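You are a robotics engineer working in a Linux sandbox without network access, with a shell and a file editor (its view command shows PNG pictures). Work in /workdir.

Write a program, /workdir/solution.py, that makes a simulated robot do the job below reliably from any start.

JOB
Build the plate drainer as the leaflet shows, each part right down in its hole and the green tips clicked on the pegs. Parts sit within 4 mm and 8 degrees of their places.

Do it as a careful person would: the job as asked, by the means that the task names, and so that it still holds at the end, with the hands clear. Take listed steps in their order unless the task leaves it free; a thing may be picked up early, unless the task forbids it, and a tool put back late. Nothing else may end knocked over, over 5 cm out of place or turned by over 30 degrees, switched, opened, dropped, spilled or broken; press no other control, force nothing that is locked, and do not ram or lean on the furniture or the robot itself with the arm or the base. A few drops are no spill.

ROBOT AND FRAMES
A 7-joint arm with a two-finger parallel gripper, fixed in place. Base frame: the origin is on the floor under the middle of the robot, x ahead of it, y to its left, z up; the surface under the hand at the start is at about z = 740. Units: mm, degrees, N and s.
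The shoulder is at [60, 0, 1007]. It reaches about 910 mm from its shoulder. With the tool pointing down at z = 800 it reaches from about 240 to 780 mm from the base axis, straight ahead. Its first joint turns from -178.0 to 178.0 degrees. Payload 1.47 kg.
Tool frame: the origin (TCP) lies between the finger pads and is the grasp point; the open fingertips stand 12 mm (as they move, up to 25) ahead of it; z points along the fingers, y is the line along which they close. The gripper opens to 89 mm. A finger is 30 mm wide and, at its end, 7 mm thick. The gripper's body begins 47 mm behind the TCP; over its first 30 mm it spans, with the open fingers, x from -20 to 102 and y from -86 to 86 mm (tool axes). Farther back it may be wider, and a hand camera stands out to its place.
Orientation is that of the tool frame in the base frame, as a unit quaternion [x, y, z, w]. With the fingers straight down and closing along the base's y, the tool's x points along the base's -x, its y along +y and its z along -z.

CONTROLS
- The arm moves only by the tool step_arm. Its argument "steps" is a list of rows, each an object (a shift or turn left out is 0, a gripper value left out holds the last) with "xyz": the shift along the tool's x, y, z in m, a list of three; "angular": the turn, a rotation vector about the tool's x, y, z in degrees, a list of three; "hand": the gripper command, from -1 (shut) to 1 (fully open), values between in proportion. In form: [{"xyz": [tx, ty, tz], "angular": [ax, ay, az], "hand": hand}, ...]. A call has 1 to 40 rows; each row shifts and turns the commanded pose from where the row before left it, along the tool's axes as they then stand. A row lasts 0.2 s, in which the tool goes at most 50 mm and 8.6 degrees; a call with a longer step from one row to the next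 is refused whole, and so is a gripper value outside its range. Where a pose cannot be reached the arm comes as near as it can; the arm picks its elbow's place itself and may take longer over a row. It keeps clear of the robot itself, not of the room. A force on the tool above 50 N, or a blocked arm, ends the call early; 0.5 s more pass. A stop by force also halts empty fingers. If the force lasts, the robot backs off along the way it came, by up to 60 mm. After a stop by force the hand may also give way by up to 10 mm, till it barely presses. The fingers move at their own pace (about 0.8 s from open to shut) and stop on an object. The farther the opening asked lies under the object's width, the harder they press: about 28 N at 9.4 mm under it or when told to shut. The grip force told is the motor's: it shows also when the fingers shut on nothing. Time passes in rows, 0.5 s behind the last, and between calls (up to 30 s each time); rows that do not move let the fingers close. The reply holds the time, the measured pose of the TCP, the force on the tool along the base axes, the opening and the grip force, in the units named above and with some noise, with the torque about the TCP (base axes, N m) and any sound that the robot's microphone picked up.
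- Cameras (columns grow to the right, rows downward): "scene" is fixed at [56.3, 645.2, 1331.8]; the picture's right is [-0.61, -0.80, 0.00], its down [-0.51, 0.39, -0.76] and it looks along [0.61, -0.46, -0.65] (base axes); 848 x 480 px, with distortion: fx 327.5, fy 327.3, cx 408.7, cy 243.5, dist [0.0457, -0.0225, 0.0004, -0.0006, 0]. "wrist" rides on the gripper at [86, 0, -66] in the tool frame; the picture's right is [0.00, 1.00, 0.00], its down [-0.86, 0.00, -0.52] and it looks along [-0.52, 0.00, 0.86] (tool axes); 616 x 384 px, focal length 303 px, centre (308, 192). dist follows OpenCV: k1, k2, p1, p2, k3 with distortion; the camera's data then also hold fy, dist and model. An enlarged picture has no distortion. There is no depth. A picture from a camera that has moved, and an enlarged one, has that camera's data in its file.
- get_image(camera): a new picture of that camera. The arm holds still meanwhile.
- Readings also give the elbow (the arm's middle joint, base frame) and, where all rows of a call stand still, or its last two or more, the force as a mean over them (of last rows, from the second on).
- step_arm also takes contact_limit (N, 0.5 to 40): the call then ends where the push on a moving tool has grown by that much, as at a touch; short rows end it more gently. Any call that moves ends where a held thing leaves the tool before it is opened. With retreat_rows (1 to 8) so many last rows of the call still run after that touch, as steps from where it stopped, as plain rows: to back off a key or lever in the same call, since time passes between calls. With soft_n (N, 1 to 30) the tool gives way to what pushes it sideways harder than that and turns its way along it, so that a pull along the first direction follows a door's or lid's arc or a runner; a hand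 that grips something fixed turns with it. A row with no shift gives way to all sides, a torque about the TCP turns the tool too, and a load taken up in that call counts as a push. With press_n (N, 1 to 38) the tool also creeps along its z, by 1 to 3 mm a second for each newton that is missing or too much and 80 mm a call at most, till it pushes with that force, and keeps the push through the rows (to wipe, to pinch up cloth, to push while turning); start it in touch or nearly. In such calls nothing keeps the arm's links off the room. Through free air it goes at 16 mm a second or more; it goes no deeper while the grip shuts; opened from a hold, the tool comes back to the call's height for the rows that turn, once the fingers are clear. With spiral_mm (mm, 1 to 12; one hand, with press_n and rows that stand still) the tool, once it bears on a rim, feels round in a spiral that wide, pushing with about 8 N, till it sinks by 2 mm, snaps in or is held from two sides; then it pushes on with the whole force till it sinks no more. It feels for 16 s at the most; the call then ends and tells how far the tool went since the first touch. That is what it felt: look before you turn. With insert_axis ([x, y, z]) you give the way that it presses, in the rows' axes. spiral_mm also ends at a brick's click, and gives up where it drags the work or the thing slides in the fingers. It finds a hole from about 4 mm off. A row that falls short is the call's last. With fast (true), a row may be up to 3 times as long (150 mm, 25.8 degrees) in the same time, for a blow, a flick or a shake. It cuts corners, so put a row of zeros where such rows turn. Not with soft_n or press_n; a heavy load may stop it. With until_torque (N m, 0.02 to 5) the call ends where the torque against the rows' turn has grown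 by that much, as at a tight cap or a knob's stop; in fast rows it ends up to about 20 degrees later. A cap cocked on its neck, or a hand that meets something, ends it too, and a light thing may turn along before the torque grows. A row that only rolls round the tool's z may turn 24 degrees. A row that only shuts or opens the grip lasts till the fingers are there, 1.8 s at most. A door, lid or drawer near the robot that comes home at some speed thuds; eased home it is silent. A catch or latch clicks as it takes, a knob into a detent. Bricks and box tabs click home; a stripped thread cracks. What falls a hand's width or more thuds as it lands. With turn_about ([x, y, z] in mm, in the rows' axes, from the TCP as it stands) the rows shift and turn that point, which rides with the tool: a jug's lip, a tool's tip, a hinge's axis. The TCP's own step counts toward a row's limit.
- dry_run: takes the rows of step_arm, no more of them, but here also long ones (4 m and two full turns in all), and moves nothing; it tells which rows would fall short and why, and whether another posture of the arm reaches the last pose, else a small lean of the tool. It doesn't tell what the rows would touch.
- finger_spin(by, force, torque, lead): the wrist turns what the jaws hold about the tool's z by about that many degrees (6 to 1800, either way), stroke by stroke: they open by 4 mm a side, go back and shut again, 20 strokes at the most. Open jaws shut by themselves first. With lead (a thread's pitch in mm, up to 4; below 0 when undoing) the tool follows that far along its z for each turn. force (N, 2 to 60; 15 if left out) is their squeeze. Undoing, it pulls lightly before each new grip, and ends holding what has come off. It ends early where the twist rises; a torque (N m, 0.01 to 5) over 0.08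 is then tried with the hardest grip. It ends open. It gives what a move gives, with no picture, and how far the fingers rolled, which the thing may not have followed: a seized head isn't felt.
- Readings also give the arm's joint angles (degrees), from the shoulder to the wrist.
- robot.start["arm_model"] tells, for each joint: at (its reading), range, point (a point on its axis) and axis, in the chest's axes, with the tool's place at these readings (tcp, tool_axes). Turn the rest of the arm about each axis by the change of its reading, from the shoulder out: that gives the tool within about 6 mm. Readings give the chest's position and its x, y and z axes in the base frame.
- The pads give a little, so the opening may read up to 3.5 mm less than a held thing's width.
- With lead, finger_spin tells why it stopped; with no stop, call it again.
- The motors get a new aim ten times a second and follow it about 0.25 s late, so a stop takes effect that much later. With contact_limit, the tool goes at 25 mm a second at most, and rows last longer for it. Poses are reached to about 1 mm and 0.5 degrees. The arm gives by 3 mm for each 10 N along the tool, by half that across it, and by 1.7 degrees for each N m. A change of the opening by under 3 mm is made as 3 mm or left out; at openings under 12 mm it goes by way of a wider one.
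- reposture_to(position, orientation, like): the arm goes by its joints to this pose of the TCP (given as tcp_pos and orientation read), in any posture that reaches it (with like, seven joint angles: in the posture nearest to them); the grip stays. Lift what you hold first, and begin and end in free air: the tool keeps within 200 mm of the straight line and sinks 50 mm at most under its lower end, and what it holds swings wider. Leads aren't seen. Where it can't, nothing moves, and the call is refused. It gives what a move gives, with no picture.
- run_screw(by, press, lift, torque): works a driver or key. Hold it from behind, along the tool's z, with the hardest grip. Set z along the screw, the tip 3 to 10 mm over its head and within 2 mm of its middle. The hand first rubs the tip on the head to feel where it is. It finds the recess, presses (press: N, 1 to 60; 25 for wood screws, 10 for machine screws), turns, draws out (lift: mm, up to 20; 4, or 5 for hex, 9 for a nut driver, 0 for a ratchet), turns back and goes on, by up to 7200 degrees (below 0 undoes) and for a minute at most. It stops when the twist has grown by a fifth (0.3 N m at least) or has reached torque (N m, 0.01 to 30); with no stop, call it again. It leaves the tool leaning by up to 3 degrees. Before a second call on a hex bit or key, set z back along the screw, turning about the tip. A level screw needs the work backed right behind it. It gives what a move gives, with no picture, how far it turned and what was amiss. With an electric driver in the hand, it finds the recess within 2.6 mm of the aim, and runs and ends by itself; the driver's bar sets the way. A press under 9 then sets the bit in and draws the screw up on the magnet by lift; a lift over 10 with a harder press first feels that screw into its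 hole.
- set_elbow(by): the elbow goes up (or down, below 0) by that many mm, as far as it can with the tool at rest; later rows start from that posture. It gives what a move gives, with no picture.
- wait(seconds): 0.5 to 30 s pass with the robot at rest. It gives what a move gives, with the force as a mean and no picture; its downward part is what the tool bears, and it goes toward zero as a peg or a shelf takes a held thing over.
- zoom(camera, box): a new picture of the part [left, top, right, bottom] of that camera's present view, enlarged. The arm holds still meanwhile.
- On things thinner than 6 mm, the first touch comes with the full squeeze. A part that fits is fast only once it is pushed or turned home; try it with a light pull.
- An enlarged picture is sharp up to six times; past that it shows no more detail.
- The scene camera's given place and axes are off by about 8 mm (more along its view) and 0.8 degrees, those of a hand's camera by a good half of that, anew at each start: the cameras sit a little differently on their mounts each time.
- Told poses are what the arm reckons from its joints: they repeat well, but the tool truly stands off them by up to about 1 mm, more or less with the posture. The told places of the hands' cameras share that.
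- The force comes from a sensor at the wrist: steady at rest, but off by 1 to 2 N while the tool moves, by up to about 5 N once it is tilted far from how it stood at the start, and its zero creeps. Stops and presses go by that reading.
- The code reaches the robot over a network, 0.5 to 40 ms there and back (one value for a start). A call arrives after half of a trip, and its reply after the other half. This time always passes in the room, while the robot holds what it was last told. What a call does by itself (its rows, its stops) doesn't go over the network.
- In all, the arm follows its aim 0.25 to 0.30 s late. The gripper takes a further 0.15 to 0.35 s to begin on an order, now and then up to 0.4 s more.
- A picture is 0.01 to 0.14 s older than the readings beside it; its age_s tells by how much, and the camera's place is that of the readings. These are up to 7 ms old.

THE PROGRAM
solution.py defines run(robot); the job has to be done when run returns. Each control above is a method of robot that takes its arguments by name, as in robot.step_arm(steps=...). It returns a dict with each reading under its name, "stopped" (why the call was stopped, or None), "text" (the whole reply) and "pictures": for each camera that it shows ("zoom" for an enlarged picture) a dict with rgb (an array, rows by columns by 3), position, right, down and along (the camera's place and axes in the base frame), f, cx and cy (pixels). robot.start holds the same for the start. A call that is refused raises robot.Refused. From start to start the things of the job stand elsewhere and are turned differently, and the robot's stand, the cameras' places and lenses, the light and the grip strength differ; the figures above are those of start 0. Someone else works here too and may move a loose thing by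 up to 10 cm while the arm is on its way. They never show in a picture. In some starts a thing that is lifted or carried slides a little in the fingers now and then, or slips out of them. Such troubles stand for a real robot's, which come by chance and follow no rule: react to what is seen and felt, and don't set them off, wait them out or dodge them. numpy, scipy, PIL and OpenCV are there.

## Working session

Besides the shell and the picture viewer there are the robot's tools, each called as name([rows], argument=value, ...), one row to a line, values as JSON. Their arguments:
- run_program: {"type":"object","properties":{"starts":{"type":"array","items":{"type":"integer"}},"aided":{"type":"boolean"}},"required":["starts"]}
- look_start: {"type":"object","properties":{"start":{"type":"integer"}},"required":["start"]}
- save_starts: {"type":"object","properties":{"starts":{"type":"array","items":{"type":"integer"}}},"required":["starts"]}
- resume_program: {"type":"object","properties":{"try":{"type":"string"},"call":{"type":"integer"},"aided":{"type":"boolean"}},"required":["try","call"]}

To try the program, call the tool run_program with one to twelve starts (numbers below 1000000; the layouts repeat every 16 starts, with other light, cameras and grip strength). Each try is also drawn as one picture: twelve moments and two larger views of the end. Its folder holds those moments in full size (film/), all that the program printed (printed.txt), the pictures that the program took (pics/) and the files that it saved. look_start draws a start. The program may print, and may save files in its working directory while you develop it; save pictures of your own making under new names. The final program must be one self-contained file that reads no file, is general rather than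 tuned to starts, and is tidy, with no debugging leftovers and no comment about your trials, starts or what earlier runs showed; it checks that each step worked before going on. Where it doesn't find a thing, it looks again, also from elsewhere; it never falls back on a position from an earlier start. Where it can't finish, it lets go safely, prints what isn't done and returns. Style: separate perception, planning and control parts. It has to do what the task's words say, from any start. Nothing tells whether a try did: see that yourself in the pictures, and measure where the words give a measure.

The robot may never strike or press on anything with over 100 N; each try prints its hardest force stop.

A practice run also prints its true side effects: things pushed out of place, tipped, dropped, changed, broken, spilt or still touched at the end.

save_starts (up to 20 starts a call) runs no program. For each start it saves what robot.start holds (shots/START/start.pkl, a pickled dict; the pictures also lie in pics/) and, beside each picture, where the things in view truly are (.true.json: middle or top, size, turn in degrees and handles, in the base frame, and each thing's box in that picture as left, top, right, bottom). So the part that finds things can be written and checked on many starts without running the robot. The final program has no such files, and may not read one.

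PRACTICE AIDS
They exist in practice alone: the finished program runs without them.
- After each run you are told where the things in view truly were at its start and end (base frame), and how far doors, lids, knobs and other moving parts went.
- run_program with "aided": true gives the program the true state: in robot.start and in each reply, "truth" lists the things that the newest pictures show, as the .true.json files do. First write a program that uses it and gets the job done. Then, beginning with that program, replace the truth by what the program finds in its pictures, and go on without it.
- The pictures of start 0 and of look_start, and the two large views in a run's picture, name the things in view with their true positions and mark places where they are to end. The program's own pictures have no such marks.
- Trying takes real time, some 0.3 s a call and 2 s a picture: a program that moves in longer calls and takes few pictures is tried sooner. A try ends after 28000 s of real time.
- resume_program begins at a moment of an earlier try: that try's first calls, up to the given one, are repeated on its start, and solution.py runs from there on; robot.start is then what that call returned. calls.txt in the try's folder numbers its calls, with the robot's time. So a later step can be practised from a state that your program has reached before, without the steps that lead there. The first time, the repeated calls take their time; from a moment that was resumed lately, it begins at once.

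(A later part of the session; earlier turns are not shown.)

```bash
cd /workdir && cat src/30_perception.py
```

```text
# =============================================================================
# Perception
# =============================================================================

class View:
    """A picture from the hand camera. The camera tells how it truly sits on its mount."""

    def __init__(self, picture, camera, opening):
        self.rgb = np.asarray(picture["rgb"], np.float32)
        self.told = pose_from([picture[k] for k in ("right", "down", "along")], picture["position"])
        self.focal = picture["f"]
        self.centre = np.array([picture["cx"], picture["cy"]]) - 0.5
        self.camera, self.opening = camera, opening
        self.kept = {}

    @property
    def pose(self):
        return self.told @ self.camera.error

    def keep(self, key, make):
        if key not in self.kept:
            self.kept[key] = make()

    def forget(self):
        self.kept = {}

    def pixels(self, local):
        return local[..., :2] / np.maximum(local[..., 2:], 1e-3) * self.focal + self.centre

    def project(self, points):
        return self.pixels(place(inverse(self.pose), points))

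    def rays(self, pixels):
        local = np.concatenate([(pixels - self.centre) / self.focal, np.ones(pixels.shape[:-1] + (1,))], -1)
        return local @ self.pose[:3, :3].T

    def on_level(self, pixels, level):
        rays, eye = self.rays(pixels), origin(self.pose)
        return eye + rays * ((level - eye[2]) / np.minimum(rays[..., 2:], -1e-3))

    def sample(self, image, pixels):
        """Nearest values of a picture-sized array."""
        columns = np.clip(pixels[..., 0] + 0.5, 0, image.shape[1] - 1).astype(int)
        rows = np.clip(pixels[..., 1] + 0.5, 0, image.shape[0] - 1).astype(int)
        return image[rows, columns]

    def clear(self):
        """Where the picture shows something other than the fingers."""
        def make():
            mask = np.zeros(self.rgb.shape[:2], np.uint8)
            mask[3:-3, 3:-3] = 1
            for low, high in finger_boxes(self.opening)[:8]:
                corners = lattice(*zip(low - 0.8, high + 0.8))
                pixels = self.pixels(place(inverse(CAMERA_IN_TOOL @ self.camera.error), corners))
                cv2.fillConvexPoly(mask, cv2.convexHull(np.clip(pixels, -9999, 9999).astype(np.int32)), 0)
            return mask > 0
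        return self.keep("clear", make)

    def shows(self, points):
        return self.sample(self.clear(), self.project(points))

    def colour(self, name):
        """How much each pixel is of that colour, from 0 to 1."""
        def make():
            return colour_share(cv2.GaussianBlur(self.rgb, (0, 0), 0.8) / self.camera.white, name)
        return self.keep(name, make)

    def slopes(self):
        return self.keep("slopes", lambda: slopes_of(cv2.GaussianBlur(self.rgb, (0, 0), 1.0)))

    def faintest(self):
        """The least slope that stands out from the grain."""
        return self.keep("faintest", lambda: 0.5 + 2.0 * np.percentile(length(self.slopes()[0][::4, ::4]), 40))

    def evidence(self, green, blur):
        """Edge directions as complex numbers, spread over blur pixels.

        Those of green things point out of them; else their angle is doubled and so has no sign.
        """
        blur = 2 ** (round(2 * np.log2(max(blur, 1.0))) / 2)

        def make():
            if green:
                across, down = slopes_of(cv2.GaussianBlur(self.colour("green"), (0, 0), blur))
                field = -(across + 1j * down) * 2.8 * blur
            else:
                across, down = self.slopes()
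                power = (across ** 2 + down ** 2).sum(-1) + (1.5 * self.faintest()) ** 2
                parts = [cv2.GaussianBlur(part.sum(-1) / power, (0, 0), blur)
                         for part in (across ** 2 - down ** 2, 2 * across * down)]
                field = (parts[0] + 1j * parts[1]) * max(1.0, blur / 2)
            return (field / np.maximum(1, abs(field))).astype(np.complex64)
        return self.keep((green, blur), make)

    def expect(self, outline, poses, floor=None):
        """Where an outline shows: points in the camera's frame, pixels, normals and weights."""
        to_camera = inverse(self.pose) @ poses
        points, normals, weights = outline.seen_from(origin(inverse(to_camera)))
        local = place(to_camera, points)
        pixels = self.pixels(local)
        normals = unit(normals @ np.swapaxes(to_camera[..., :2, :3], -1, -2))
        weights = weights * self.sample(self.clear(), pixels)
        if floor is not None:
            weights = weights * (local @ self.pose[2, :3] + self.pose[2, 3] > floor)
        return local, pixels, normals, weights


def slopes_of(image):
    return cv2.Sobel(image, cv2.CV_32F, 1, 0) / 8, cv2.Sobel(image, cv2.CV_32F, 0, 1) / 8


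def colour_share(rgb, name):
    red, green, blue = np.moveaxis(rgb, -1, 0)
    if name == "green":
        share = ((green - np.maximum(red, blue)) / (green + 10) - 0.10) / 0.12
    else:
        share = np.minimum((red - blue) / (red + 20) - 0.25, (red - green) / (red + 20) - 0.03) / 0.06
    return np.clip(share, 0, 1).astype(np.float32)


def white_of(views):
    """The colour cast, from the greyish pixels."""
    rgb = np.vstack([view.rgb[::4, ::4].reshape(-1, 3) for view in views])
    grey = rgb[(rgb.min(1) > 50) & (rgb.max(1) < 245) & (rgb.min(1) > 0.75 * rgb.max(1))]
    return np.median(grey / grey.mean(1, keepdims=True), axis=0) if len(grey) else np.ones(3, np.float32)


# ---- the board, and the camera's seat on its mount

def wood_centres(picture, level):
    """Where the patches of wood in any camera's picture lie at that level, the largest first."""
    wood = colour_share(np.asarray(picture["rgb"], np.float32), "wood") > 0.5
    _, _, stats, centres = cv2.connectedComponentsWithStats(
        cv2.morphologyEx(wood.astype(np.uint8), cv2.MORPH_OPEN, np.ones((5, 5))))
    found = []
    for index in 1 + np.argsort(-stats[1:, cv2.CC_STAT_AREA])[:3]:
        right, down = (centres[index] - (picture["cx"], picture["cy"])) / picture["f"]
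        ray = np.array([right, down, 1.0]) @ np.array([picture[k] for k in ("right", "down", "along")])
        if ray[2] < -0.2 and stats[index, cv2.CC_STAT_AREA] > 400:
            found.append(picture["position"] + ray * (level - picture["position"][2]) / ray[2])
    return found


def hole_spots(view, level):
    """Middles of the small dark spots in wood, in pixels."""
    size = 2 * int(10 * view.focal / (origin(view.pose)[2] - level)) + 1
    red, wood = view.rgb[..., 0], view.colour("wood")
    around = cv2.morphologyEx(cv2.GaussianBlur(red, (0, 0), 1.0), cv2.MORPH_CLOSE, np.ones((size, size)))
    dark = 1 - red / (around + 1)
    count, labels, stats, _ = cv2.connectedComponentsWithStats((dark > 0.35).astype(np.uint8))
    spots = []
    for index in range(1, count):
        left, top, width, height, area = stats[index]
        if (area < 8 or max(width, height) > min(size, 2.5 * min(width, height)) or min(left, top) < 6
                or left + width > red.shape[1] - 6 or top + height > red.shape[0] - 6):
            continue
        window = np.s_[top - 5:top + height + 5, left - 5:left + width + 5]
        spot = cv2.dilate((labels[window] == index).astype(np.uint8), np.ones((5, 5)))
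        ring = cv2.dilate(spot, np.ones((5, 5))) > spot
        if wood[window][ring].mean() > 0.9 and dark[window][ring].max() < 0.25:
            moments = cv2.moments(np.clip((dark[window] - 0.1) / 0.4, 0, 1) * spot)
            spots.append((left - 5 + moments["m10"] / moments["m00"], top - 5 + moments["m01"] / moments["m00"]))
    return np.array(spots).reshape(-1, 2)


def recognise_board(view, level):
    """The board's rough pose from its pattern of holes, with the spots seen and the holes that
    they are; or None."""
    spots = hole_spots(view, level)
    if len(spots) < 12:
        return None
    points = view.on_level(spots, level)
    steps = points[:, None] - points
    gaps = length(steps) + 1e6 * np.eye(len(points))
    pitch = np.median(gaps.min(1))
    if abs(pitch - 30) > 8:
        return None
    eye = origin(view.pose)
    points = eye + (points - eye) * 30 / pitch
    rows = np.degrees(np.angle(np.exp(2j * np.radians(heading(steps[abs(gaps - pitch) < 3]))).sum())) / 2
    poses = np.concatenate([shift((points[:, None] - place(facing, HOLES)).reshape(-1, 3)) @ facing
                            for facing in turn(Z, [rows - 90, rows + 90])])
    misses = length(place(poses, HOLES)[:, :, None] - points)
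    best = np.minimum(misses.min(-1), 7).sum(1).argmin()
    found = misses[best].min(-1) < 7
    if found.sum() < 13 or found[-4:].sum() < 2:
        return None
    return poses[best], spots[misses[best].argmin(-1)[found]], HOLES[found]


def calibrate(sightings, board, camera):
    """Fits the camera's seat and the board's pose to the holes seen; returns the board's pose."""
    # The unknowns: the camera's error, the board's, and that of the arm's reckoning in each view.
    spreads = np.array([(5, 5, 8, 0.7, 0.7, 0.7), (50, 50, 50, 0.02, 0.02, 10)]
                       + [(0.5, 0.5, 0.5, 0.08, 0.08, 0.08)] * len(sightings))

    def motions(values):
        values = values.reshape(-1, 6) * spreads
        return shift(values[:, :3]) @ turn(values[:, 3:])

    def misses(values):
        error, board_error, *view_errors = motions(values)
        found = [view.pixels(place(inverse(view.told @ error @ slack) @ board @ board_error, holes)) - spots
                 for (view, spots, holes), slack in zip(sightings, view_errors)]
        return np.r_[np.concatenate(found).ravel() / 0.2, values]

    solution = least_squares(misses, np.zeros(spreads.size), loss="soft_l1", f_scale=3.0)
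    if np.median(abs(solution.fun)) > 3:
        raise Trouble("the pictures of the board do not agree")
    camera.error, board_error = motions(solution.x)[:2]
    return board @ board_error


# ---- fitting outlines to pictures

class Fit:
    """A fitted pose; quality is the share of the outline that lies on edges."""

    def __init__(self, kind, pose, quality, views):
        self.kind, self.pose, self.quality, self.views = kind, pose, quality, views


def agreement(kind, views, poses, blur, floor=None):
    """How well each of many poses fits the pictures, to within about blur mm."""
    scores, green = [], kind.colour == "green"
    for some in np.array_split(poses, 1 + len(poses) // 2000):
        total, seen = 0.0, kind.rough.weight.sum() / 3
        for view in views:
            local, pixels, normals, weights = view.expect(kind.rough, some, floor)
            if weights.any():
                scale = view.focal / np.median(local[..., 2][weights > 0])
                facing = (normals[..., 0] - 1j * normals[..., 1]) ** (1 if green else 2)
                found = view.sample(view.evidence(green, blur * scale), pixels)
                total = total + (weights * (found * facing).real).sum(-1)
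                seen = seen + weights.sum(-1)
        scores.append(np.broadcast_to(total / seen, len(some)))
    return np.concatenate(scores)


def match_edges(kind, view, pose, reach, floor):
    """Looks for an edge across each sample of the outline.

    Returns the samples, the normals of the planes of sight through the edges found (both in
    the base frame), the samples' weights, whether an edge was found, and mm to a pixel.
    """
    local, pixels, normals, weights = view.expect(kind.outline, pose, floor)
    local, pixels, normals, weights = (values[weights > 0] for values in (local, pixels, normals, weights))
    if len(local) < 8:
        return None
    scale = np.median(local[:, 2]) / view.focal
    width = max(reach / scale, 1.5)
    offsets = np.arange(-int(2 * width) - 6, int(2 * width) + 7) / 2
    grid = (pixels[:, None] + offsets[:, None] * normals[:, None]).astype(np.float32)

    def profile(image):
        return cv2.remap(image, grid, None, cv2.INTER_LINEAR, borderMode=cv2.BORDER_REPLICATE)

    across, down = map(profile, view.slopes())
    a, b = normals[:, 0, None, None], normals[:, 1, None, None]
    strength = length(across * a + down * b)
    merit = np.sqrt(strength) * (strength > np.maximum(view.faintest(), 1.5 * length(down * a - across * b)))
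    if kind.colour == "green":
        share = profile(view.colour("green"))
        change = np.roll(share, 5, 1) - np.roll(share, -5, 1)
        merit = merit * change * (change > 0.25)
    peak = (strength >= np.roll(strength, 1, 1)) & (strength > np.roll(strength, -1, 1))
    merit = merit * peak * (abs(offsets) <= width) * np.exp(-(offsets / width) ** 2)
    rows, best = np.arange(len(local)), np.clip(merit.argmax(1), 1, len(offsets) - 2)
    before, at, after = (strength[rows, best + i] for i in (-1, 0, 1))
    offset = offsets[best] + 0.25 * (after - before) / np.maximum(2 * at - before - after, 1e-6)
    found = merit.max(1) > 0
    edges = (pixels + (offset * found)[:, None] * normals - view.centre) / view.focal
    planes = unit(np.column_stack([normals, -(normals * edges).sum(1)]))
    return place(view.pose, local), planes @ view.pose[:3, :3].T, weights, found, scale


def refine(kind, views, pose, spread, frame=None, prior=None, floor=None, reaches=(3.0, 2.0, 1.2, 0.8)):
    """Draws a pose onto the edges. It may leave the prior by about spread: three shifts and
    three turns in the given frame (if none, level axes through the part's middle)."""
    prior = pose if prior is None else prior
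    frame = shift(place(prior, kind.middle)) if frame is None else frame
    stiffness = 1 / np.array(spread, float) ** 2
    for reach in reaches:
        matches = [(view, match_edges(kind, view, pose, reach, floor)) for view in views]
        matches = [(origin(view.pose), *match) for view, match in matches if match]
        if not matches:
            return Fit(kind, pose, 0.0, 0)
        start = inverse(pose)
        for _ in range(3):
            away = inverse(frame) @ pose @ inverse(prior) @ frame
            matrix, pull = np.diag(stiffness), -stiffness * np.r_[origin(away), turn_of(away)]
            shares = []
            for eye, points, planes, weights, found, scale in matches:
                points = place(pose @ start, points)
                gaps = ((points - eye) * planes).sum(1)
                levers = np.radians(np.cross(points - origin(frame), planes))
                rows = np.hstack([planes @ frame[:3, :3], levers @ frame[:3, :3]])
                noise = 0.12 + 0.4 * scale
                trust = found * weights * 60 / kind.outline.weight.sum() / noise ** 2
                trust = trust / (1 + (gaps / max(noise, reach / 3)) ** 2)
                matrix += rows.T @ (rows * trust[:, None])
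                pull -= rows.T @ (gaps * trust)
                shares.append(((found * weights * np.exp(-(gaps / noise / 2.5) ** 2)).sum(), weights.sum()))
            step = np.linalg.solve(matrix, pull)
            pose = frame @ shift(step[:3]) @ turn(step[3:]) @ inverse(frame) @ pose
    met, seen = np.array(shares).T
    return Fit(kind, pose, met.sum() / seen.sum(), int((met > 0.1 * kind.outline.weight.sum()).sum()))


def home_in(kind, views, pose, blur, freedom, frame=None, floor=None):
    """Random search round a rough pose, ever finer; freedom weighs the three shifts and turns."""
    random = np.random.default_rng(0)
    scales = np.array(freedom, float) * np.repeat([0.8, np.degrees(0.8 / kind.size)], 3)
    while blur > 0.9:
        centre = shift(place(pose, kind.middle)) if frame is None else frame
        steps = random.normal(size=(160, 6)) * scales * blur
        steps[0] = 0
        trials = centre @ shift(steps[:, :3]) @ turn(steps[:, 3:]) @ inverse(centre) @ pose
        pose = trials[agreement(kind, views, trials, blur, floor).argmax()]
        blur *= 0.75
    return pose


def best_fit(kind, views, guesses, blur, spread, floor=None, frame=None, reaches=(2.0, 1.2, 0.8)):
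    """The fit from the most promising of many guesses."""
    pose = guesses[agreement(kind, views, guesses, blur, floor).argmax()]
    freedom = np.minimum(1, np.array(spread) / (6, 6, 6, 8, 8, 8))
    return refine(kind, views, home_in(kind, views, pose, blur, freedom, frame, floor), spread, frame, pose, floor,
                  reaches)


def in_colour(kind, views, points, slack):
    """Which points lie in the kind's colour, give or take slack mm, in most views that show them."""
    hits, seen = np.zeros(points.shape[:-1]), np.zeros(points.shape[:-1])
    for view in views:
        size = 2 * int(slack * view.focal / np.median(length(points - origin(view.pose))) + 0.5) + 1
        pixels = view.project(points)
        shown = view.sample(view.clear(), pixels)
        hits += shown * (view.sample(cv2.dilate(view.colour(kind.colour), np.ones((size, size))), pixels) > 0.5)
        seen += shown
    return (hits >= min(2, len(views))) & (hits > 0.6 * seen)


def resting_poses(kind, views, spots, stance, yaws):
    """The ways the part may rest at the spots, as far as its colour allows."""
    if kind.colour and len(spots):
        spots = spots[in_colour(kind, views, spots + place(stance, kind.middle), 4.0)]
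    poses = (shift(spots)[:, None] @ turn(Z, yaws) @ stance).reshape(-1, 4, 4)
    if kind.colour and len(poses):
        poses = poses[in_colour(kind, views, place(poses, kind.marks), 4.0).all(1)]
    return poses


def discover(kind, views, guesses, blur, count, floor=None):
    """Fits at the most promising places among many guesses, the best first. At each place, the
    different ways to lie or stand compete."""
    if not len(guesses):
        return []
    scores, middles, axes = agreement(kind, views, guesses, blur, floor), place(guesses, kind.middle), axis_z(guesses)
    spread = (8, 8, 1.0, 2, 2, 15) if kind.round else (8, 8, 1.0, 4, 4, 8)
    fits = []
    while len(fits) < count and scores.max() > 0.1:
        near = length(middles - middles[scores.argmax()]) < max(14.0, 3 * blur)
        enough, rivals = 0.6 * scores.max(), []
        open_ = near.copy()
        while len(rivals) < 4 and (open_ & (scores > enough)).any():
            best = np.where(open_, scores, -1).argmax()
            rivals.append(best_fit(kind, views, guesses[best][None], blur, spread, floor))
            open_ &= angle_between(axes, axes[best]) > 50
        fits.append(max(rivals, key=lambda fit: fit.quality))
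        scores[near] = 0
    return sorted(fits, key=lambda fit: -fit.quality)


def fit_at_rest(kind, views, pose):
    """Fits a part that stands or lies at about that pose."""
    frame, near = shift(place(pose, kind.middle)), span(-6, 6, 2)
    spread = (4, 4, 0.4, 0.7, 0.7, 0.01 if axis_z(pose)[2] > 0.9 else 5)
    return best_fit(kind, views, variants(pose, frame, near, near), 1.5, spread)


def fit_in_holder(kind, views, pose):
    """Fits a part that stands in a holder at about that pose; a hoop has room to lean there."""
    frame, near = pose @ shift(HOLDER_HEIGHT / 2 * Z), span(-4, 4, 2)
    leans, spread = ([0], (4, 4, 0.4, 0.7, 0.7, 0.01)) if kind.round else (span(-12, 12, 1.5), (2, 2, 0.5, 4, 0.7, 1))
    return best_fit(kind, views, variants(pose, frame, near, near, about_x=leans), 1.5, spread,
                    origin(pose)[2] + HOLDER_HEIGHT, frame)


def fit_in_seat(kind, views, home, pivot, floor, rise):
    """Fits a part that may lean about the pivot, and stand proud of its home pose by up to rise."""
    leans = span(-4, 4, 2)
    guesses = variants(home, pivot, z=span(0, rise, 2), about_x=leans, about_y=leans if kind.round else [0])
    return best_fit(kind, views, guesses, 1.5, (0.6, 0.6, 0.05 + rise / 5, 3, 3 if kind.round else 1, 0.2), floor, pivot)


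def fit_in_hand(kind, views, expected, pads, doubt):
    """Fits a held part: where it is expected, its height doubted by so many mm, or else wherever it may have
    slid. The pads' frame has x along the rod held and y across the pads, which leave it no play about z."""
    shifts = np.where(abs(pads[2, :3]) > 0.7, doubt, (2.0, 0.8, 2.0))
    turns = np.array([0.01 if kind.round else 4, 3, 0.4 if kind in HELD_UPRIGHT else 1.5])
    rough = home_in(kind, views, expected, 2.5, np.minimum(1, np.r_[shifts / 2, turns / 3]), pads)
    fit = max((refine(kind, views, pose, np.r_[shifts, turns], pads, expected) for pose in (expected, rough)),
              key=lambda fit: fit.quality)
    if fit.quality < 0.8:
        guesses = variants(expected, pads, x=span(-12, 12, 3), z=span(-12, 12, 3), about_y=span(-21, 21, 3),
                           about_x=[0] if kind.round else span(-18, 18, 3))
        slid = best_fit(kind, views, guesses, 2.5, (4, 0.8, 4, *(turns * (1, 2, 1))), frame=pads)
        fit = slid if slid.quality > fit.quality + 0.1 else fit
    return fit


def find_racked_hoops(views, guesses, floor):
    """Fits of the hoops in their rack. A clear one shows where the row runs; of the row's slots,
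    those that look most like tall hoops hold these."""
    kinds, best = [TALL_HOOP] * KIT[TALL_HOOP] + [LOW_HOOP] * KIT[LOW_HOOP], (0.0, [])
    count, near = len(kinds), (-3, 0, 3)
    for anchor in discover(LOW_HOOP, views, guesses, 3.0, 3, floor):
        row = shift(origin(anchor.pose)) @ turn(Z, heading(anchor.pose[:3, 0]))
        slots = row @ shift(np.outer(np.arange(1 - count, count) * RACK_PITCH, Y))
        scores = np.array([[agreement(kind, views, variants(slot, slot, near, near, about_x=span(-9, 9, 3)), 2.0,
                                      floor).max() for kind in (TALL_HOOP, LOW_HOOP)] for slot in slots])
        totals = np.convolve(scores.max(1), np.ones(count), "valid")
        filled = totals.argmax() + np.arange(count)
        if totals.max() > best[0]:
            best = totals.max(), slots[filled[np.argsort(scores[filled] @ (-1, 1))]]
    return [fit_in_holder(kind, views, slot) for kind, slot in zip(kinds, best[1])]


def find_mat(views, board):
    guesses = board @ shift(lattice(span(-64, 64, 8), span(-80, 80, 8), [-BOARD_THICKNESS]))
    return best_fit(MAT, views, guesses, 6.0, (10, 10, 0.1, 0.01, 0.01, 1), reaches=(8, 5, 3, 2))


def find_leaflet(views, board):
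    places = lattice(span(130, 270, 14), span(-160, 160, 16), [-BOARD_THICKNESS - 5], span(-110, -70, 5))
    guesses = board @ shift(places[:, :3]) @ turn(Z, places[:, 3]) @ turn(X, LEAFLET_SLOPE)
    return best_fit(LEAFLET, views, guesses, 8.0, (12, 12, 1, 1, 1, 5), reaches=(8, 5, 3, 2))
```

```bash
cd /workdir && cat src/40_planning.py dev_tail.py
```

```text
# =============================================================================
# Planning
# =============================================================================

STAND_OFF = 70.0
LOOK_GAP = 24.0
EASY, AWKWARD = 3.0, 7.0


class Kinematics:
    """The arm's joints, to tell beforehand which poses it reaches at ease."""

    def __init__(self, start):
        model, chest = start["arm_model"], pose_from(start["chest axes"], start["chest position"])
        self.zero, self.limits = np.array(model["at"]), np.array(model["range"])
        self.points = place(chest, model["point"])
        self.axes = unit(np.array(model["axis"]) @ chest[:3, :3].T)
        self.home = chest @ pose_from(model["tool_axes"], model["tcp"])
        self.shoulder = self.points[0]

    def forward(self, joints):
        """The tool's poses, and the joints' axes and points."""
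        moved, axes, points = np.tile(np.eye(4), (len(joints), 1, 1)), [], []
        for axis, point, angles in zip(self.axes, self.points, (joints - self.zero).T):
            axes.append(moved[:, :3, :3] @ axis)
            points.append(place(moved, point))
            moved = moved @ shift(point) @ turn(axis, angles) @ shift(-point)
        return moved @ self.home, np.stack(axes, 1), np.stack(points, 1)

    def bearing(self, tools):
        return heading(origin(tools) - self.shoulder)

    def twist(self, tools):
        """How far the hand is turned from having its camera outward."""
        return wrap(yaw_and_lean(tools)[0] - self.bearing(tools))

    def solve(self, tools):
        """Joint angles with the elbow up, the strain of each posture (inf: out of reach), and
        balls round the forearm."""
        joints = np.tile([0.0, 10, 0, 100, 0, 80, 0], (len(tools), 1))
        joints[:, 0], joints[:, 6] = self.bearing(tools), -self.twist(tools)
        for step in range(30):
            poses, axes, points = self.forward(joints)
            miss = np.hstack([(origin(tools) - origin(poses)) / 5, turn_of(tools @ inverse(poses))])
            slopes = np.concatenate([np.radians(np.cross(axes, origin(poses)[:, None] - points)) / 5, axes], 2)
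            elbow_up = np.eye(7)[2] * (0.01 if step < 20 else 0.0)
            matrix = slopes @ np.swapaxes(slopes, 1, 2) + np.diag(elbow_up + (0.02 if step < 8 else 0.002))
            change = np.linalg.solve(matrix, slopes @ miss[..., None] - (elbow_up * joints)[..., None])[..., 0]
            joints += change / np.maximum(1, abs(change).max(1, keepdims=True) / 25)
            joints = np.clip(joints, self.limits[:, 0] + 4, self.limits[:, 1] - 4)
            joints[:, 3] = np.clip(joints[:, 3], 34, 168)
        strain = (np.maximum(0, 55 - joints[:, 3]) / 10 + np.maximum(0, joints[:, 3] - 150) / 10
                  + np.maximum(0, abs(joints[:, 6]) - 110) / 25 + np.maximum(0, abs(joints[:, 4]) - 60) / 40
                  + np.maximum(0, 25 - joints[:, 5]) / 25 + abs(joints[:, 2]) / 40)
        strain[length(miss) > 0.3] = np.inf
        forearm = np.stack([points[:, 4] + (points[:, 3] - points[:, 4]) * share for share in (0, 0.2, 0.4)], 1)
        return joints, strain, forearm


def yaw_and_lean(tools):
    """A tool's orientation as a heading with the fingers down, then a lean (a rotation vector)."""
    lean = swing(-Z, axis_z(tools))
    return heading((turn(-lean) @ tools)[..., :3, 0]), lean


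def tool_poses(positions, yaws, leans):
    return shift(positions) @ turn(leans) @ turn(Z, yaws) @ DOWN


def straight(start, goal, step=45.0, spin=None):
    """Poses along a straight way, without the first. The hand turns by spin, else the short way."""
    (yaw, lean), (last_yaw, last_lean) = yaw_and_lean(start), yaw_and_lean(goal)
    spin = wrap(last_yaw - yaw) if spin is None else spin
    way = origin(goal) - origin(start)
    count = int(max(length(way) / step, (abs(spin) + length(last_lean - lean)) / 8.0)) + 1
    shares = np.arange(1, count + 1)[:, None] / count
    return tool_poses(origin(start) + shares * way, yaw + shares[:, 0] * spin, lean + shares * (last_lean - lean))


def looking_at(target, distances, yaws, tilts):
    """Tool poses that have the target in the middle of what the camera sees beyond the fingers."""
    tools = turn(Z, yaws) @ DOWN @ turn(Y, tilts)
    spots = np.asarray(distances, float)[..., None] * unit(np.array([0, -0.16, 1.0]))
    return shift(target - origin(tools @ CAMERA_IN_TOOL @ shift(spots))) @ tools


def box_edges(boxes, step):
    points = []
    for low, high in boxes:
        grid = lattice(*[span(a, b, step) for a, b in zip(low, high)])
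        points.append(grid[(np.isclose(grid, low) | np.isclose(grid, high)).sum(1) >= 2])
    return np.vstack(points)


class Slab:
    """A box-shaped obstacle."""

    def __init__(self, pose, low, high):
        self.pose, self.low, self.high = pose, np.array(low, float), np.array(high, float)

    def distance(self, points):
        return box_distance(place(inverse(self.pose), points), self.low, self.high)


class Part:
    """One part: where it is, and the seat it has been put in."""

    def __init__(self, kind, pose):
        self.kind, self.pose, self.seat = kind, pose, None

    @property
    def upright(self):
        return axis_z(self.pose)[2] > 0.9

    @property
    def in_holder(self):
        return self.kind in HELD_UPRIGHT and self.upright

    @property
    def middle(self):
        return place(self.pose, self.kind.middle)

    def balls(self):
        return np.column_stack([place(self.pose, self.kind.balls[:, :3]), self.kind.balls[:, 3]])


class Room:
    """What is known of the table and the things on it."""

    def __init__(self, kinematics, level):
        self.kinematics = kinematics
        self.board = None
        self.table_level = level
        self.supports, self.fixtures, self.parts = [], [], []
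        self.column = Slab(shift(kinematics.shoulder), (-85, -85, -400), (85, 85, 90))

    def slabs(self):
        table = Slab(np.eye(4), (-3000, -3000, 0), (3000, 3000, self.table_level))
        return [table, self.column] + self.supports + self.fixtures

    def level_at(self, points):
        """The height of what a thing at these places would rest on."""
        levels = np.full(points.shape[:-1], self.table_level)
        for slab in self.supports:
            local = place(inverse(slab.pose), points)[..., :2]
            inside = ((local > slab.low[:2]) & (local < slab.high[:2])).all(-1)
            levels = np.where(inside, np.maximum(levels, slab.pose[2, 3] + slab.high[2]), levels)
        return levels

    def spots(self, centre, radius, step):
        """Places round the centre at which a thing may rest; near a step, on both levels."""
        offsets = lattice(span(-radius, radius, step), span(-radius, radius, step), [0])
        spots = centre + offsets[length(offsets) <= radius]
        levels = self.level_at(spots + circle(step + 4, 0, 6)[:, None])
        low, high = (np.column_stack([spots[:, :2], level]) for level in (levels.min(0), levels.max(0)))
        return np.vstack([low, high[high[:, 2] > low[:, 2]]])

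    def is_taken(self, kind, pose):
        """Whether a part at this pose would lie in one that is known."""
        balls, others = Part(kind, pose).balls(), self.balls()
        gaps = length(balls[:, None, :3] - others[:, :3]) - balls[:, 3:] - others[:, 3]
        return (gaps < -2).any()

    def balls(self, but=None):
        return np.vstack([np.zeros((0, 4))] + [part.balls() for part in self.parts if part is not but])

    def drift_zones(self, but):
        """The space in which tall loose things may stand by now if someone has moved them."""
        return [Slab(shift(part.middle * (1, 1, 0)), (-125, -125, 0), (125, 125, part.balls()[:, 2].max() + 5))
                for part in self.parts if part is not but and part.seat is None and part.kind in (POT, INSERT)]

    def hand_clearance(self, tools, opening, but=None):
        """The least gap between the hand and everything else. All but the pads count 3 mm larger."""
        boxes = np.concatenate([finger_boxes(opening), BODY_BOXES])
        boxes[2:] += np.array([[-3.0], [3.0]])
        points = place(tools, np.vstack([box_edges(boxes[:2], 8.0), box_edges(boxes[2:], 40.0)]))
        gaps = np.min([slab.distance(points).min(-1) for slab in self.slabs()], axis=0)
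        balls = self.balls(but)
        balls = balls[length(balls[:, None, :3] - origin(tools)).min(1) < 220]
        if len(balls):
            local = place(inverse(tools), balls[:, :3])
            for low, high in boxes:
                gaps = np.minimum(gaps, (box_distance(local, low, high) - balls[:, 3]).min(-1))
        return gaps

    def ball_clearance(self, centres, radii, but=None, zones=()):
        """The least gap between each set of balls and everything else."""
        gaps = np.min([(slab.distance(centres) - radii).min(-1) for slab in self.slabs() + list(zones)], axis=0)
        balls = self.balls(but)
        for index, some in enumerate(centres):
            near = balls[length(balls[:, :3] - some.mean(0)) < 150]
            if len(near):
                gaps[index] = min(gaps[index], ((length(near[:, None, :3] - some) - radii).T - near[:, 3]).min())
        return gaps

    def arm_strain(self, tools, but=None):
        """The cost of holding the tool there: inf if it is out of reach or the forearm hits something."""
        _, strain, forearm = self.kinematics.solve(tools)
        strain[self.ball_clearance(forearm, 55.0, but) < 5] = np.inf
        return strain

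    def costs(self, ways, opening, but=None, least=0.8):
        """The cost of each way, given as a few tool poses that must all be free and in reach."""
        costs = np.where((axis_z(ways[:, 0])[:, 2] < 0.1) & (abs(self.kinematics.twist(ways[:, 0])) < 165),
                         0.0, np.inf)
        for stage in range(ways.shape[1]):
            open_ = np.isfinite(costs)
            if open_.any():
                gaps = self.hand_clearance(ways[open_, stage], opening, but)
                costs[open_] += np.where(gaps < least, np.inf, np.maximum(0, 8 - gaps) / 8)
        open_ = np.isfinite(costs)
        if open_.any():
            strain = self.arm_strain(ways[open_].reshape(-1, 4, 4), but)
            costs[open_] += strain.reshape(-1, ways.shape[1]).max(1)
        return costs

    def route(self, start, twist, goal, opening, held=None, in_tool=None):
        """The lowest free way from start to goal, as legs of tool poses; or None."""
        kinematics = self.kinematics
        spin = kinematics.twist(goal) - twist + wrap(kinematics.bearing(goal) - kinematics.bearing(start))

        def clearance(tools, zones=()):
            gaps = self.hand_clearance(tools, opening, held)
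            if held:
                centres = place(tools @ in_tool, held.kind.balls[:, :3])
                gaps = np.minimum(gaps, self.ball_clearance(centres, held.kind.balls[:, 3], held, zones))
            return gaps

        def raised(pose, level, inward):
            toward = (kinematics.shoulder - origin(pose)) * (1, 1, 0)
            return shift(Z * max(0, level - pose[2, 3]) + unit(toward) * inward * (length(toward) > 550)) @ pose

        at_ends = clearance(np.stack([start, goal]))
        lowest = min(start[2, 3], goal[2, 3])
        for zones in (self.drift_zones(held), ()):
            for level, inward in lattice(lowest + np.arange(0, 330, 30), (0, 90)):
                first, last = raised(start, level, inward), raised(goal, level, inward)
                legs = [straight(start, first, 12.0), straight(first, last, 20.0, spin), straight(last, goal, 12.0)]
                poses = np.concatenate(legs)
                needed = np.minimum(10, np.minimum(*(gap - 0.5 + length(origin(poses) - origin(end)) / 5
                                                     for gap, end in zip(at_ends, (start, goal)))))
                crossing = np.repeat([False, True, False], [len(leg) for leg in legs])
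                ahead = (length(origin(poses) - origin(start)) > 70) & (abs(kinematics.twist(poses)) < 165)
                if ((clearance(poses[crossing], zones) >= needed[crossing]).all()
                        and (clearance(poses[~crossing]) >= needed[~crossing]).all()
                        and np.isfinite(self.arm_strain(np.r_[poses[ahead][::2], [goal]], held)).all()):
                    legs = [straight(start, first), straight(first, last, spin=spin), straight(last, goal)]
                    return [leg for leg, (a, b) in zip(legs, ((start, first), (first, last), (last, goal)))
                            if not np.allclose(a, b)]
        return None

    def viewpoint(self, tool, target, distance, opening, earlier=()):
        """A tool pose from which the camera sees the target: near the present one, but from
        another direction than the earlier ones."""
        yaws, tilts, ranges = lattice(np.arange(0, 360, 20), (-15, 0, 15, 30), (distance, distance + 70)).T
        tools = looking_at(target, ranges, yaws, tilts)
        sights = target - origin(tools @ CAMERA_IN_TOOL)
        costs = (self.costs(tools[:, None], opening, least=25.0) + (ranges - distance) / 70
                 + abs(self.kinematics.twist(tools) - self.kinematics.twist(tool)) / 120 + abs(tilts - 5) / 60)
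        for eye in earlier:
            costs += np.maximum(0, 35 - angle_between(sights, target - eye)) / 6
        return tools[costs.argmin()] if np.isfinite(costs.min()) else None


class Plan:
    """How a part is picked up; with a stopover, it is put down there to be taken anew."""

    def __init__(self, cost=np.inf, grasp=None, tool=None):
        self.cost, self.grasp, self.tool, self.stopover = cost, grasp, tool, None


class Planner:
    """Chooses how to hold one part."""

    def __init__(self, room, part):
        self.room, self.part, self.known = room, part, {}

    def hold(self, pose, grasp, lift=40.0):
        """The cheapest way to have the part at that pose in this grasp, lift included."""
        key = (pose.tobytes(), grasp)
            room, kind = self.room, self.part.kind
            tools = pose @ kind.spins @ grasp.pose
            ways = np.stack([tools, tools @ shift(-35 * Z), tools @ shift(-STAND_OFF * Z), shift(lift * Z) @ tools], 1)
            costs = room.costs(ways, grasp.opening, self.part)
            eyes = origin(ways[:, -1] @ CAMERA_IN_TOOL)
            for foot in place(pose, kind.feet) + (lift - LOOK_GAP) * Z:
                sights = foot + span(0.1, 0.9, 0.05)[:, None] * (eyes - foot)[:, None]
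                costs += 1.0 * (room.ball_clearance(sights, 5.0, self.part) < 0)
            self.known[key] = Plan(costs.min(), grasp, tools[costs.argmin()])

    def carry(self, start, goal, lift=40.0):
        """The cheapest grasp that suits both poses."""
        best = Plan()
        for grasp in self.part.kind.grasps:
            if grasp.cost >= best.cost:
                break
            pick = self.hold(start, grasp)
            if grasp.cost + pick.cost < best.cost:
                cost = grasp.cost + pick.cost + self.hold(goal, grasp, lift).cost
                best = Plan(cost, grasp, pick.tool) if cost < best.cost else best
        return best

    def free_spot(self):
        """A roomy place on the mat, in easy reach."""
        room, mat = self.room, self.room.supports[0]
        spots = place(mat.pose, lattice(*(span(-half + 90, half - 90, 25) for half in MAT_HALF), [0]))
        gaps = room.ball_clearance((spots + 15 * Z)[:, None] + circle(70, 0, 16), 0.0, self.part)
        gaps = np.minimum(gaps, room.ball_clearance((spots + 15 * Z)[:, None], 0.0, self.part))
        reach = length((spots - room.kinematics.shoulder)[:, :2])
        return spots[(abs(reach - 520) / 100 + length(spots - self.part.middle) / 400 - np.minimum(gaps, 14)).argmin()]

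    def plan(self, home, lift):
        part = self.part
        best = self.carry(part.pose, home, lift)
        if best.cost > AWKWARD:
            spot = shift(self.free_spot())
            for stopover in [spot @ part.kind.standing] * part.kind.round + list(
                    spot @ turn(Z, np.arange(0, 360, 45)) @ part.kind.lying):
                cost = self.carry(stopover, home, lift).cost
                if cost < min(best.cost, AWKWARD):
                    first = self.carry(part.pose, stopover)
                    if cost + first.cost < best.cost:
                        best, first.stopover = first, stopover
                        best.cost += cost
        return best




import pickle,time,traceback
from PIL import Image
np.set_printoptions(precision=2,suppress=True,linewidth=170)
DEV=dict(seat='survey',n=0,depth=0,B=None,trace=[],save=True)
class Rec:
    def __init__(s,robot): s.r=robot; s.start=robot.start; s.Refused=robot.Refused; s.n=0
    def __getattr__(s,n):
        def f(**k):
            r=getattr(s.r,n)(**k); s.n+=1; DEV['call']=s.n
            if 'tcp_pos' in r:
                extra=[l for l in r['text'].split('\n') if l.split(':')[0] not in('t','tcp_pos','orientation','wrist_force','mean force','torque','width','gripper_force','joint angles','elbow','chest position','chest axes',"joints allow a turn about the tool's z of")]
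                DEV['trace'].append((s.n,DEV['seat'],k,{a:b for a,b in r.items() if a not in('pictures','truth')}))
                if extra or r['stopped']: print('   #%d'%s.n,r['t'],extra,r['tcp_pos'],r['wrist_force'],r['width'])
            return r
        return f
def _draw(view,items):
    im=cv2.resize(view.rgb.astype(np.uint8),None,fx=2,fy=2,interpolation=cv2.INTER_CUBIC)
    for kind,pose,col in items:
        _,px,n,w=view.expect(kind.outline,pose)
        for p in px[w>0]: cv2.circle(im,(int(round(2*p[0]+.5)),int(round(2*p[1]+.5))),1,col,-1)
    return im
def _save(tag,views,items):
    DEV['n']+=1
    for i,v in enumerate(views):
        Image.fromarray(_draw(v,items)).save('o%03d_%s_%s%d.jpg'%(DEV['n'],DEV['seat'].replace(' ',''),tag,i),quality=85)
    B=DEV['B']
    pickle.dump(dict(views=[(v.rgb.astype(np.uint8),v.told,v.focal,v.centre,v.opening) for v in views],items=[(k.name,p) for k,p,c in items],tool=B.arm.pose,error=B.camera.error,white=B.camera.white,board=B.room.board,prior=DEV.get('prior')),open('o%03d_%s_%s.pkl'%(DEV['n'],DEV['seat'].replace(' ',''),tag),'wb'))
def _wrap(cls,name,before=None,after=None):
    f=getattr(cls,name)
    def g(s,*a,**k):
        st=before(s,*a,**k) if before else None
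        try: r=f(s,*a,**k)
        except Trouble as e:
            print('   !',name,repr(e)); raise
        if after: after(s,r,st,*a,**k)
        return r
    setattr(cls,name,g)
def _inb(p): return place(inverse(DEV['B'].room.board),p)
_refine=refine
def refine(kind,views,*a,**k):
    f=_refine(kind,views,*a,**k); DEV['last']=(f,views); return f
def _seat(s,seat): DEV['seat']=seat.name; print('==',seat.name,'t',s.arm.reply['t'],'#',DEV.get('call'))
_wrap(Builder,'fill',_seat)
def _surveyed(s,r,st):
    print('board',origin(s.room.board),round(heading(s.room.board[:3,0]),2),'cam',origin(s.camera.error),turn_of(s.camera.error),{k.name:s.missing(k) for k in KIT if s.missing(k)})
    print([(p.kind.name[:3],*_inb(p.middle).round().astype(int).tolist(),round(angle_between(axis_z(p.pose),Z))) for p in s.room.parts if not p.in_holder])
_wrap(Builder,'survey',None,_surveyed)
_wrap(Planner,'plan',lambda s,*a:time.process_time(),lambda s,r,st,*a:print('  plan %.1f lean %.0f twist %.0f grasp %d stop %s cpu %.1f'%(r.cost,angle_between(axis_z(r.tool),-Z),s.room.kinematics.twist(r.tool),s.part.kind.grasps.index(r.grasp),None if r.stopover is None else _inb(place(r.stopover,s.part.kind.middle)).round(),time.process_time()-st) if r.grasp else '  no plan'))
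_confirm=Builder.confirm
def _conf(s,part):
    p0=part.pose
    try: return _confirm(s,part)
    finally:
        f,views=DEV['last']; DEV['prior']=p0; _save('pick',views,[(f.kind,f.pose,(255,0,0))])
        print('  confirm q %.2f moved'%f.quality,place(f.pose,f.kind.middle)-place(p0,f.kind.middle),'tilt %.1f'%angle_between(axis_z(f.pose),Z))
Builder.confirm=_conf
def _inhand(s,r,st,views,*a):
    d=s.in_tool@inverse(st); DEV['hand']=r; DEV['prior']=s.arm.pose@st
    print('  inhand q %.2f foot'%r.quality,origin(s.in_tool)-origin(st),'rot',turn_of(d),'w',s.arm.opening)
_wrap(Builder,'look_in_hand',lambda s,*a:s.in_tool,_inhand)
def _mouth(s,r,st,seat,views):
    f,_=DEV['last']; DEV['mouth']=r; h=DEV['hand']
    print('  mouth q %.2f'%f.quality,origin(r)-origin(st),'tilt %.1f'%angle_between(axis_z(f.pose),Z))
    _save('seat',views,[(h.kind,h.pose,(255,0,0)),(f.kind,f.pose,(0,0,255))])
_wrap(Builder,'look_at_mouth',lambda s,seat,v:s.mouth_of(seat),_mouth)
def _pressed(s,r,st,force,*a,**k):
    B=DEV['B']
    if force>1.6 and B.held and 'mouth' in DEV:
        feet=lambda T:place(inverse(DEV['mouth'])@T@B.in_tool,B.held.kind.feet)
        f0,f1=feet(st[0]),feet(s.pose); ref=np.abs(B.held.kind.feet)*np.sign(f0)*(1,0,0)
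        print('  press %g #%d from'%(force,DEV['call']),(f0-ref).round(1).tolist(),'to',(f1-ref).round(1).tolist(),'F',s.reply['wrist_force'],'dt %.1f'%(s.reply['t']-st[1]))
_wrap(Arm,'press',lambda s,*a,**k:(s.pose,s.reply['t']),_pressed)
_wrap(Builder,'relocate',lambda s,p:print('  relocate',p.kind.name,_inb(p.middle).round()),lambda s,r,st,p:print('  ->',s.room.parts[-1].kind.name,_inb(s.room.parts[-1].middle).round(),round(angle_between(axis_z(s.room.parts[-1].pose),Z)),'missing',s.missing(p.kind)))
_wrap(Builder,'take',None,lambda s,r,st,*a:r or print('  take: no room'))
_wrap(Builder,'travel'); _wrap(Builder,'check_hold'); _wrap(Arm,'reposture',lambda s,*a:s.reply['joint angles'],lambda s,r,st,*a:print('  reposture',st[:3],'->',s.reply['joint angles'][:3]))
_wrap(Builder,'follow_route',None,lambda s,r,st,g:r or print('  SHORT',origin(inverse(g)@s.arm.pose).round(),turn_of(inverse(g)@s.arm.pose).round(),s.arm.reply['joint angles']))
_wrap(Builder,'click_with_fingertips',None,lambda s,r,st,*a:print('  fingertips',r))
_fis=fit_in_seat
def fit_in_seat(kind,views,home,*a):
    f=_fis(kind,views,home,*a); DEV['prior']=home; a[-1] and _save('check',views,[(kind,f.pose,(255,0,0))])
    print('  check q %.2f off'%f.quality,place(inverse(home)@f.pose,kind.middle)-kind.middle,'tilt %.1f'%angle_between(axis_z(f.pose),Z)); return f
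_wrap(Builder,'hunt',lambda s,k,n:print('  hunt',k.name,_inb(n).round()))
_spot=Builder.spot_parts
def _spot2(s,kind,views,*a):
    n=len(s.room.parts); _spot(s,kind,views,*a)
    if DEV['seat']!='survey': _save('hunt',views,[(p.kind,p.pose,(255,0,0)) for p in s.room.parts[n:]])
Builder.spot_parts=_spot2
_wrap(Builder,'inspect',None,lambda s,r,st,p:print('  inspect',_inb(p.middle).round(1),axis_z(inverse(s.room.board)@p.pose)))
_init=Builder.__init__
def _binit(s,robot): _init(s,robot); DEV['B']=s
Builder.__init__=_binit
_run=run
def _dump(s,seat):
    R=s.room
    pickle.dump(dict(board=R.board,level=R.table_level,parts=[(p.kind.name,p.pose,p.seat and p.seat.name) for p in R.parts],supports=[(x.pose,x.low,x.high) for x in R.supports],fixtures=[(x.pose,x.low,x.high) for x in R.fixtures],error=s.camera.error,white=s.camera.white,call=DEV.get('call'),start={k:v for k,v in s.start.items() if k!='pictures'}),open('state_%s.pkl'%seat.name.replace(' ',''),'wb'))
_wrap(Builder,'fill',_dump)
def run(robot):
    t=time.process_time()
    import sys,io
    out=sys.stdout; sys.stdout=buf=io.StringIO()
    try: _run(Rec(robot))
    except Exception: print(traceback.format_exc()[-1500:])
    sys.stdout=out; open('log.txt','w').write(buf.getvalue())
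    L=buf.getvalue().split('\n'); print(*[l[:150] for l in L if not l.startswith(('  ','==','board','['))][-6:],DEV['seat'],{w:sum(w in l for l in L) for w in('relocate','SHORT','no room','fingertips','press 4 ','press 7 ','check q','snap','reposture') if any(w in l for l in L)})
    print('cpu %.0f'%(time.process_time()-t),'calls',DEV.get('call'))
    pickle.dump(DEV['trace'],open('trace.pkl','wb'))
```

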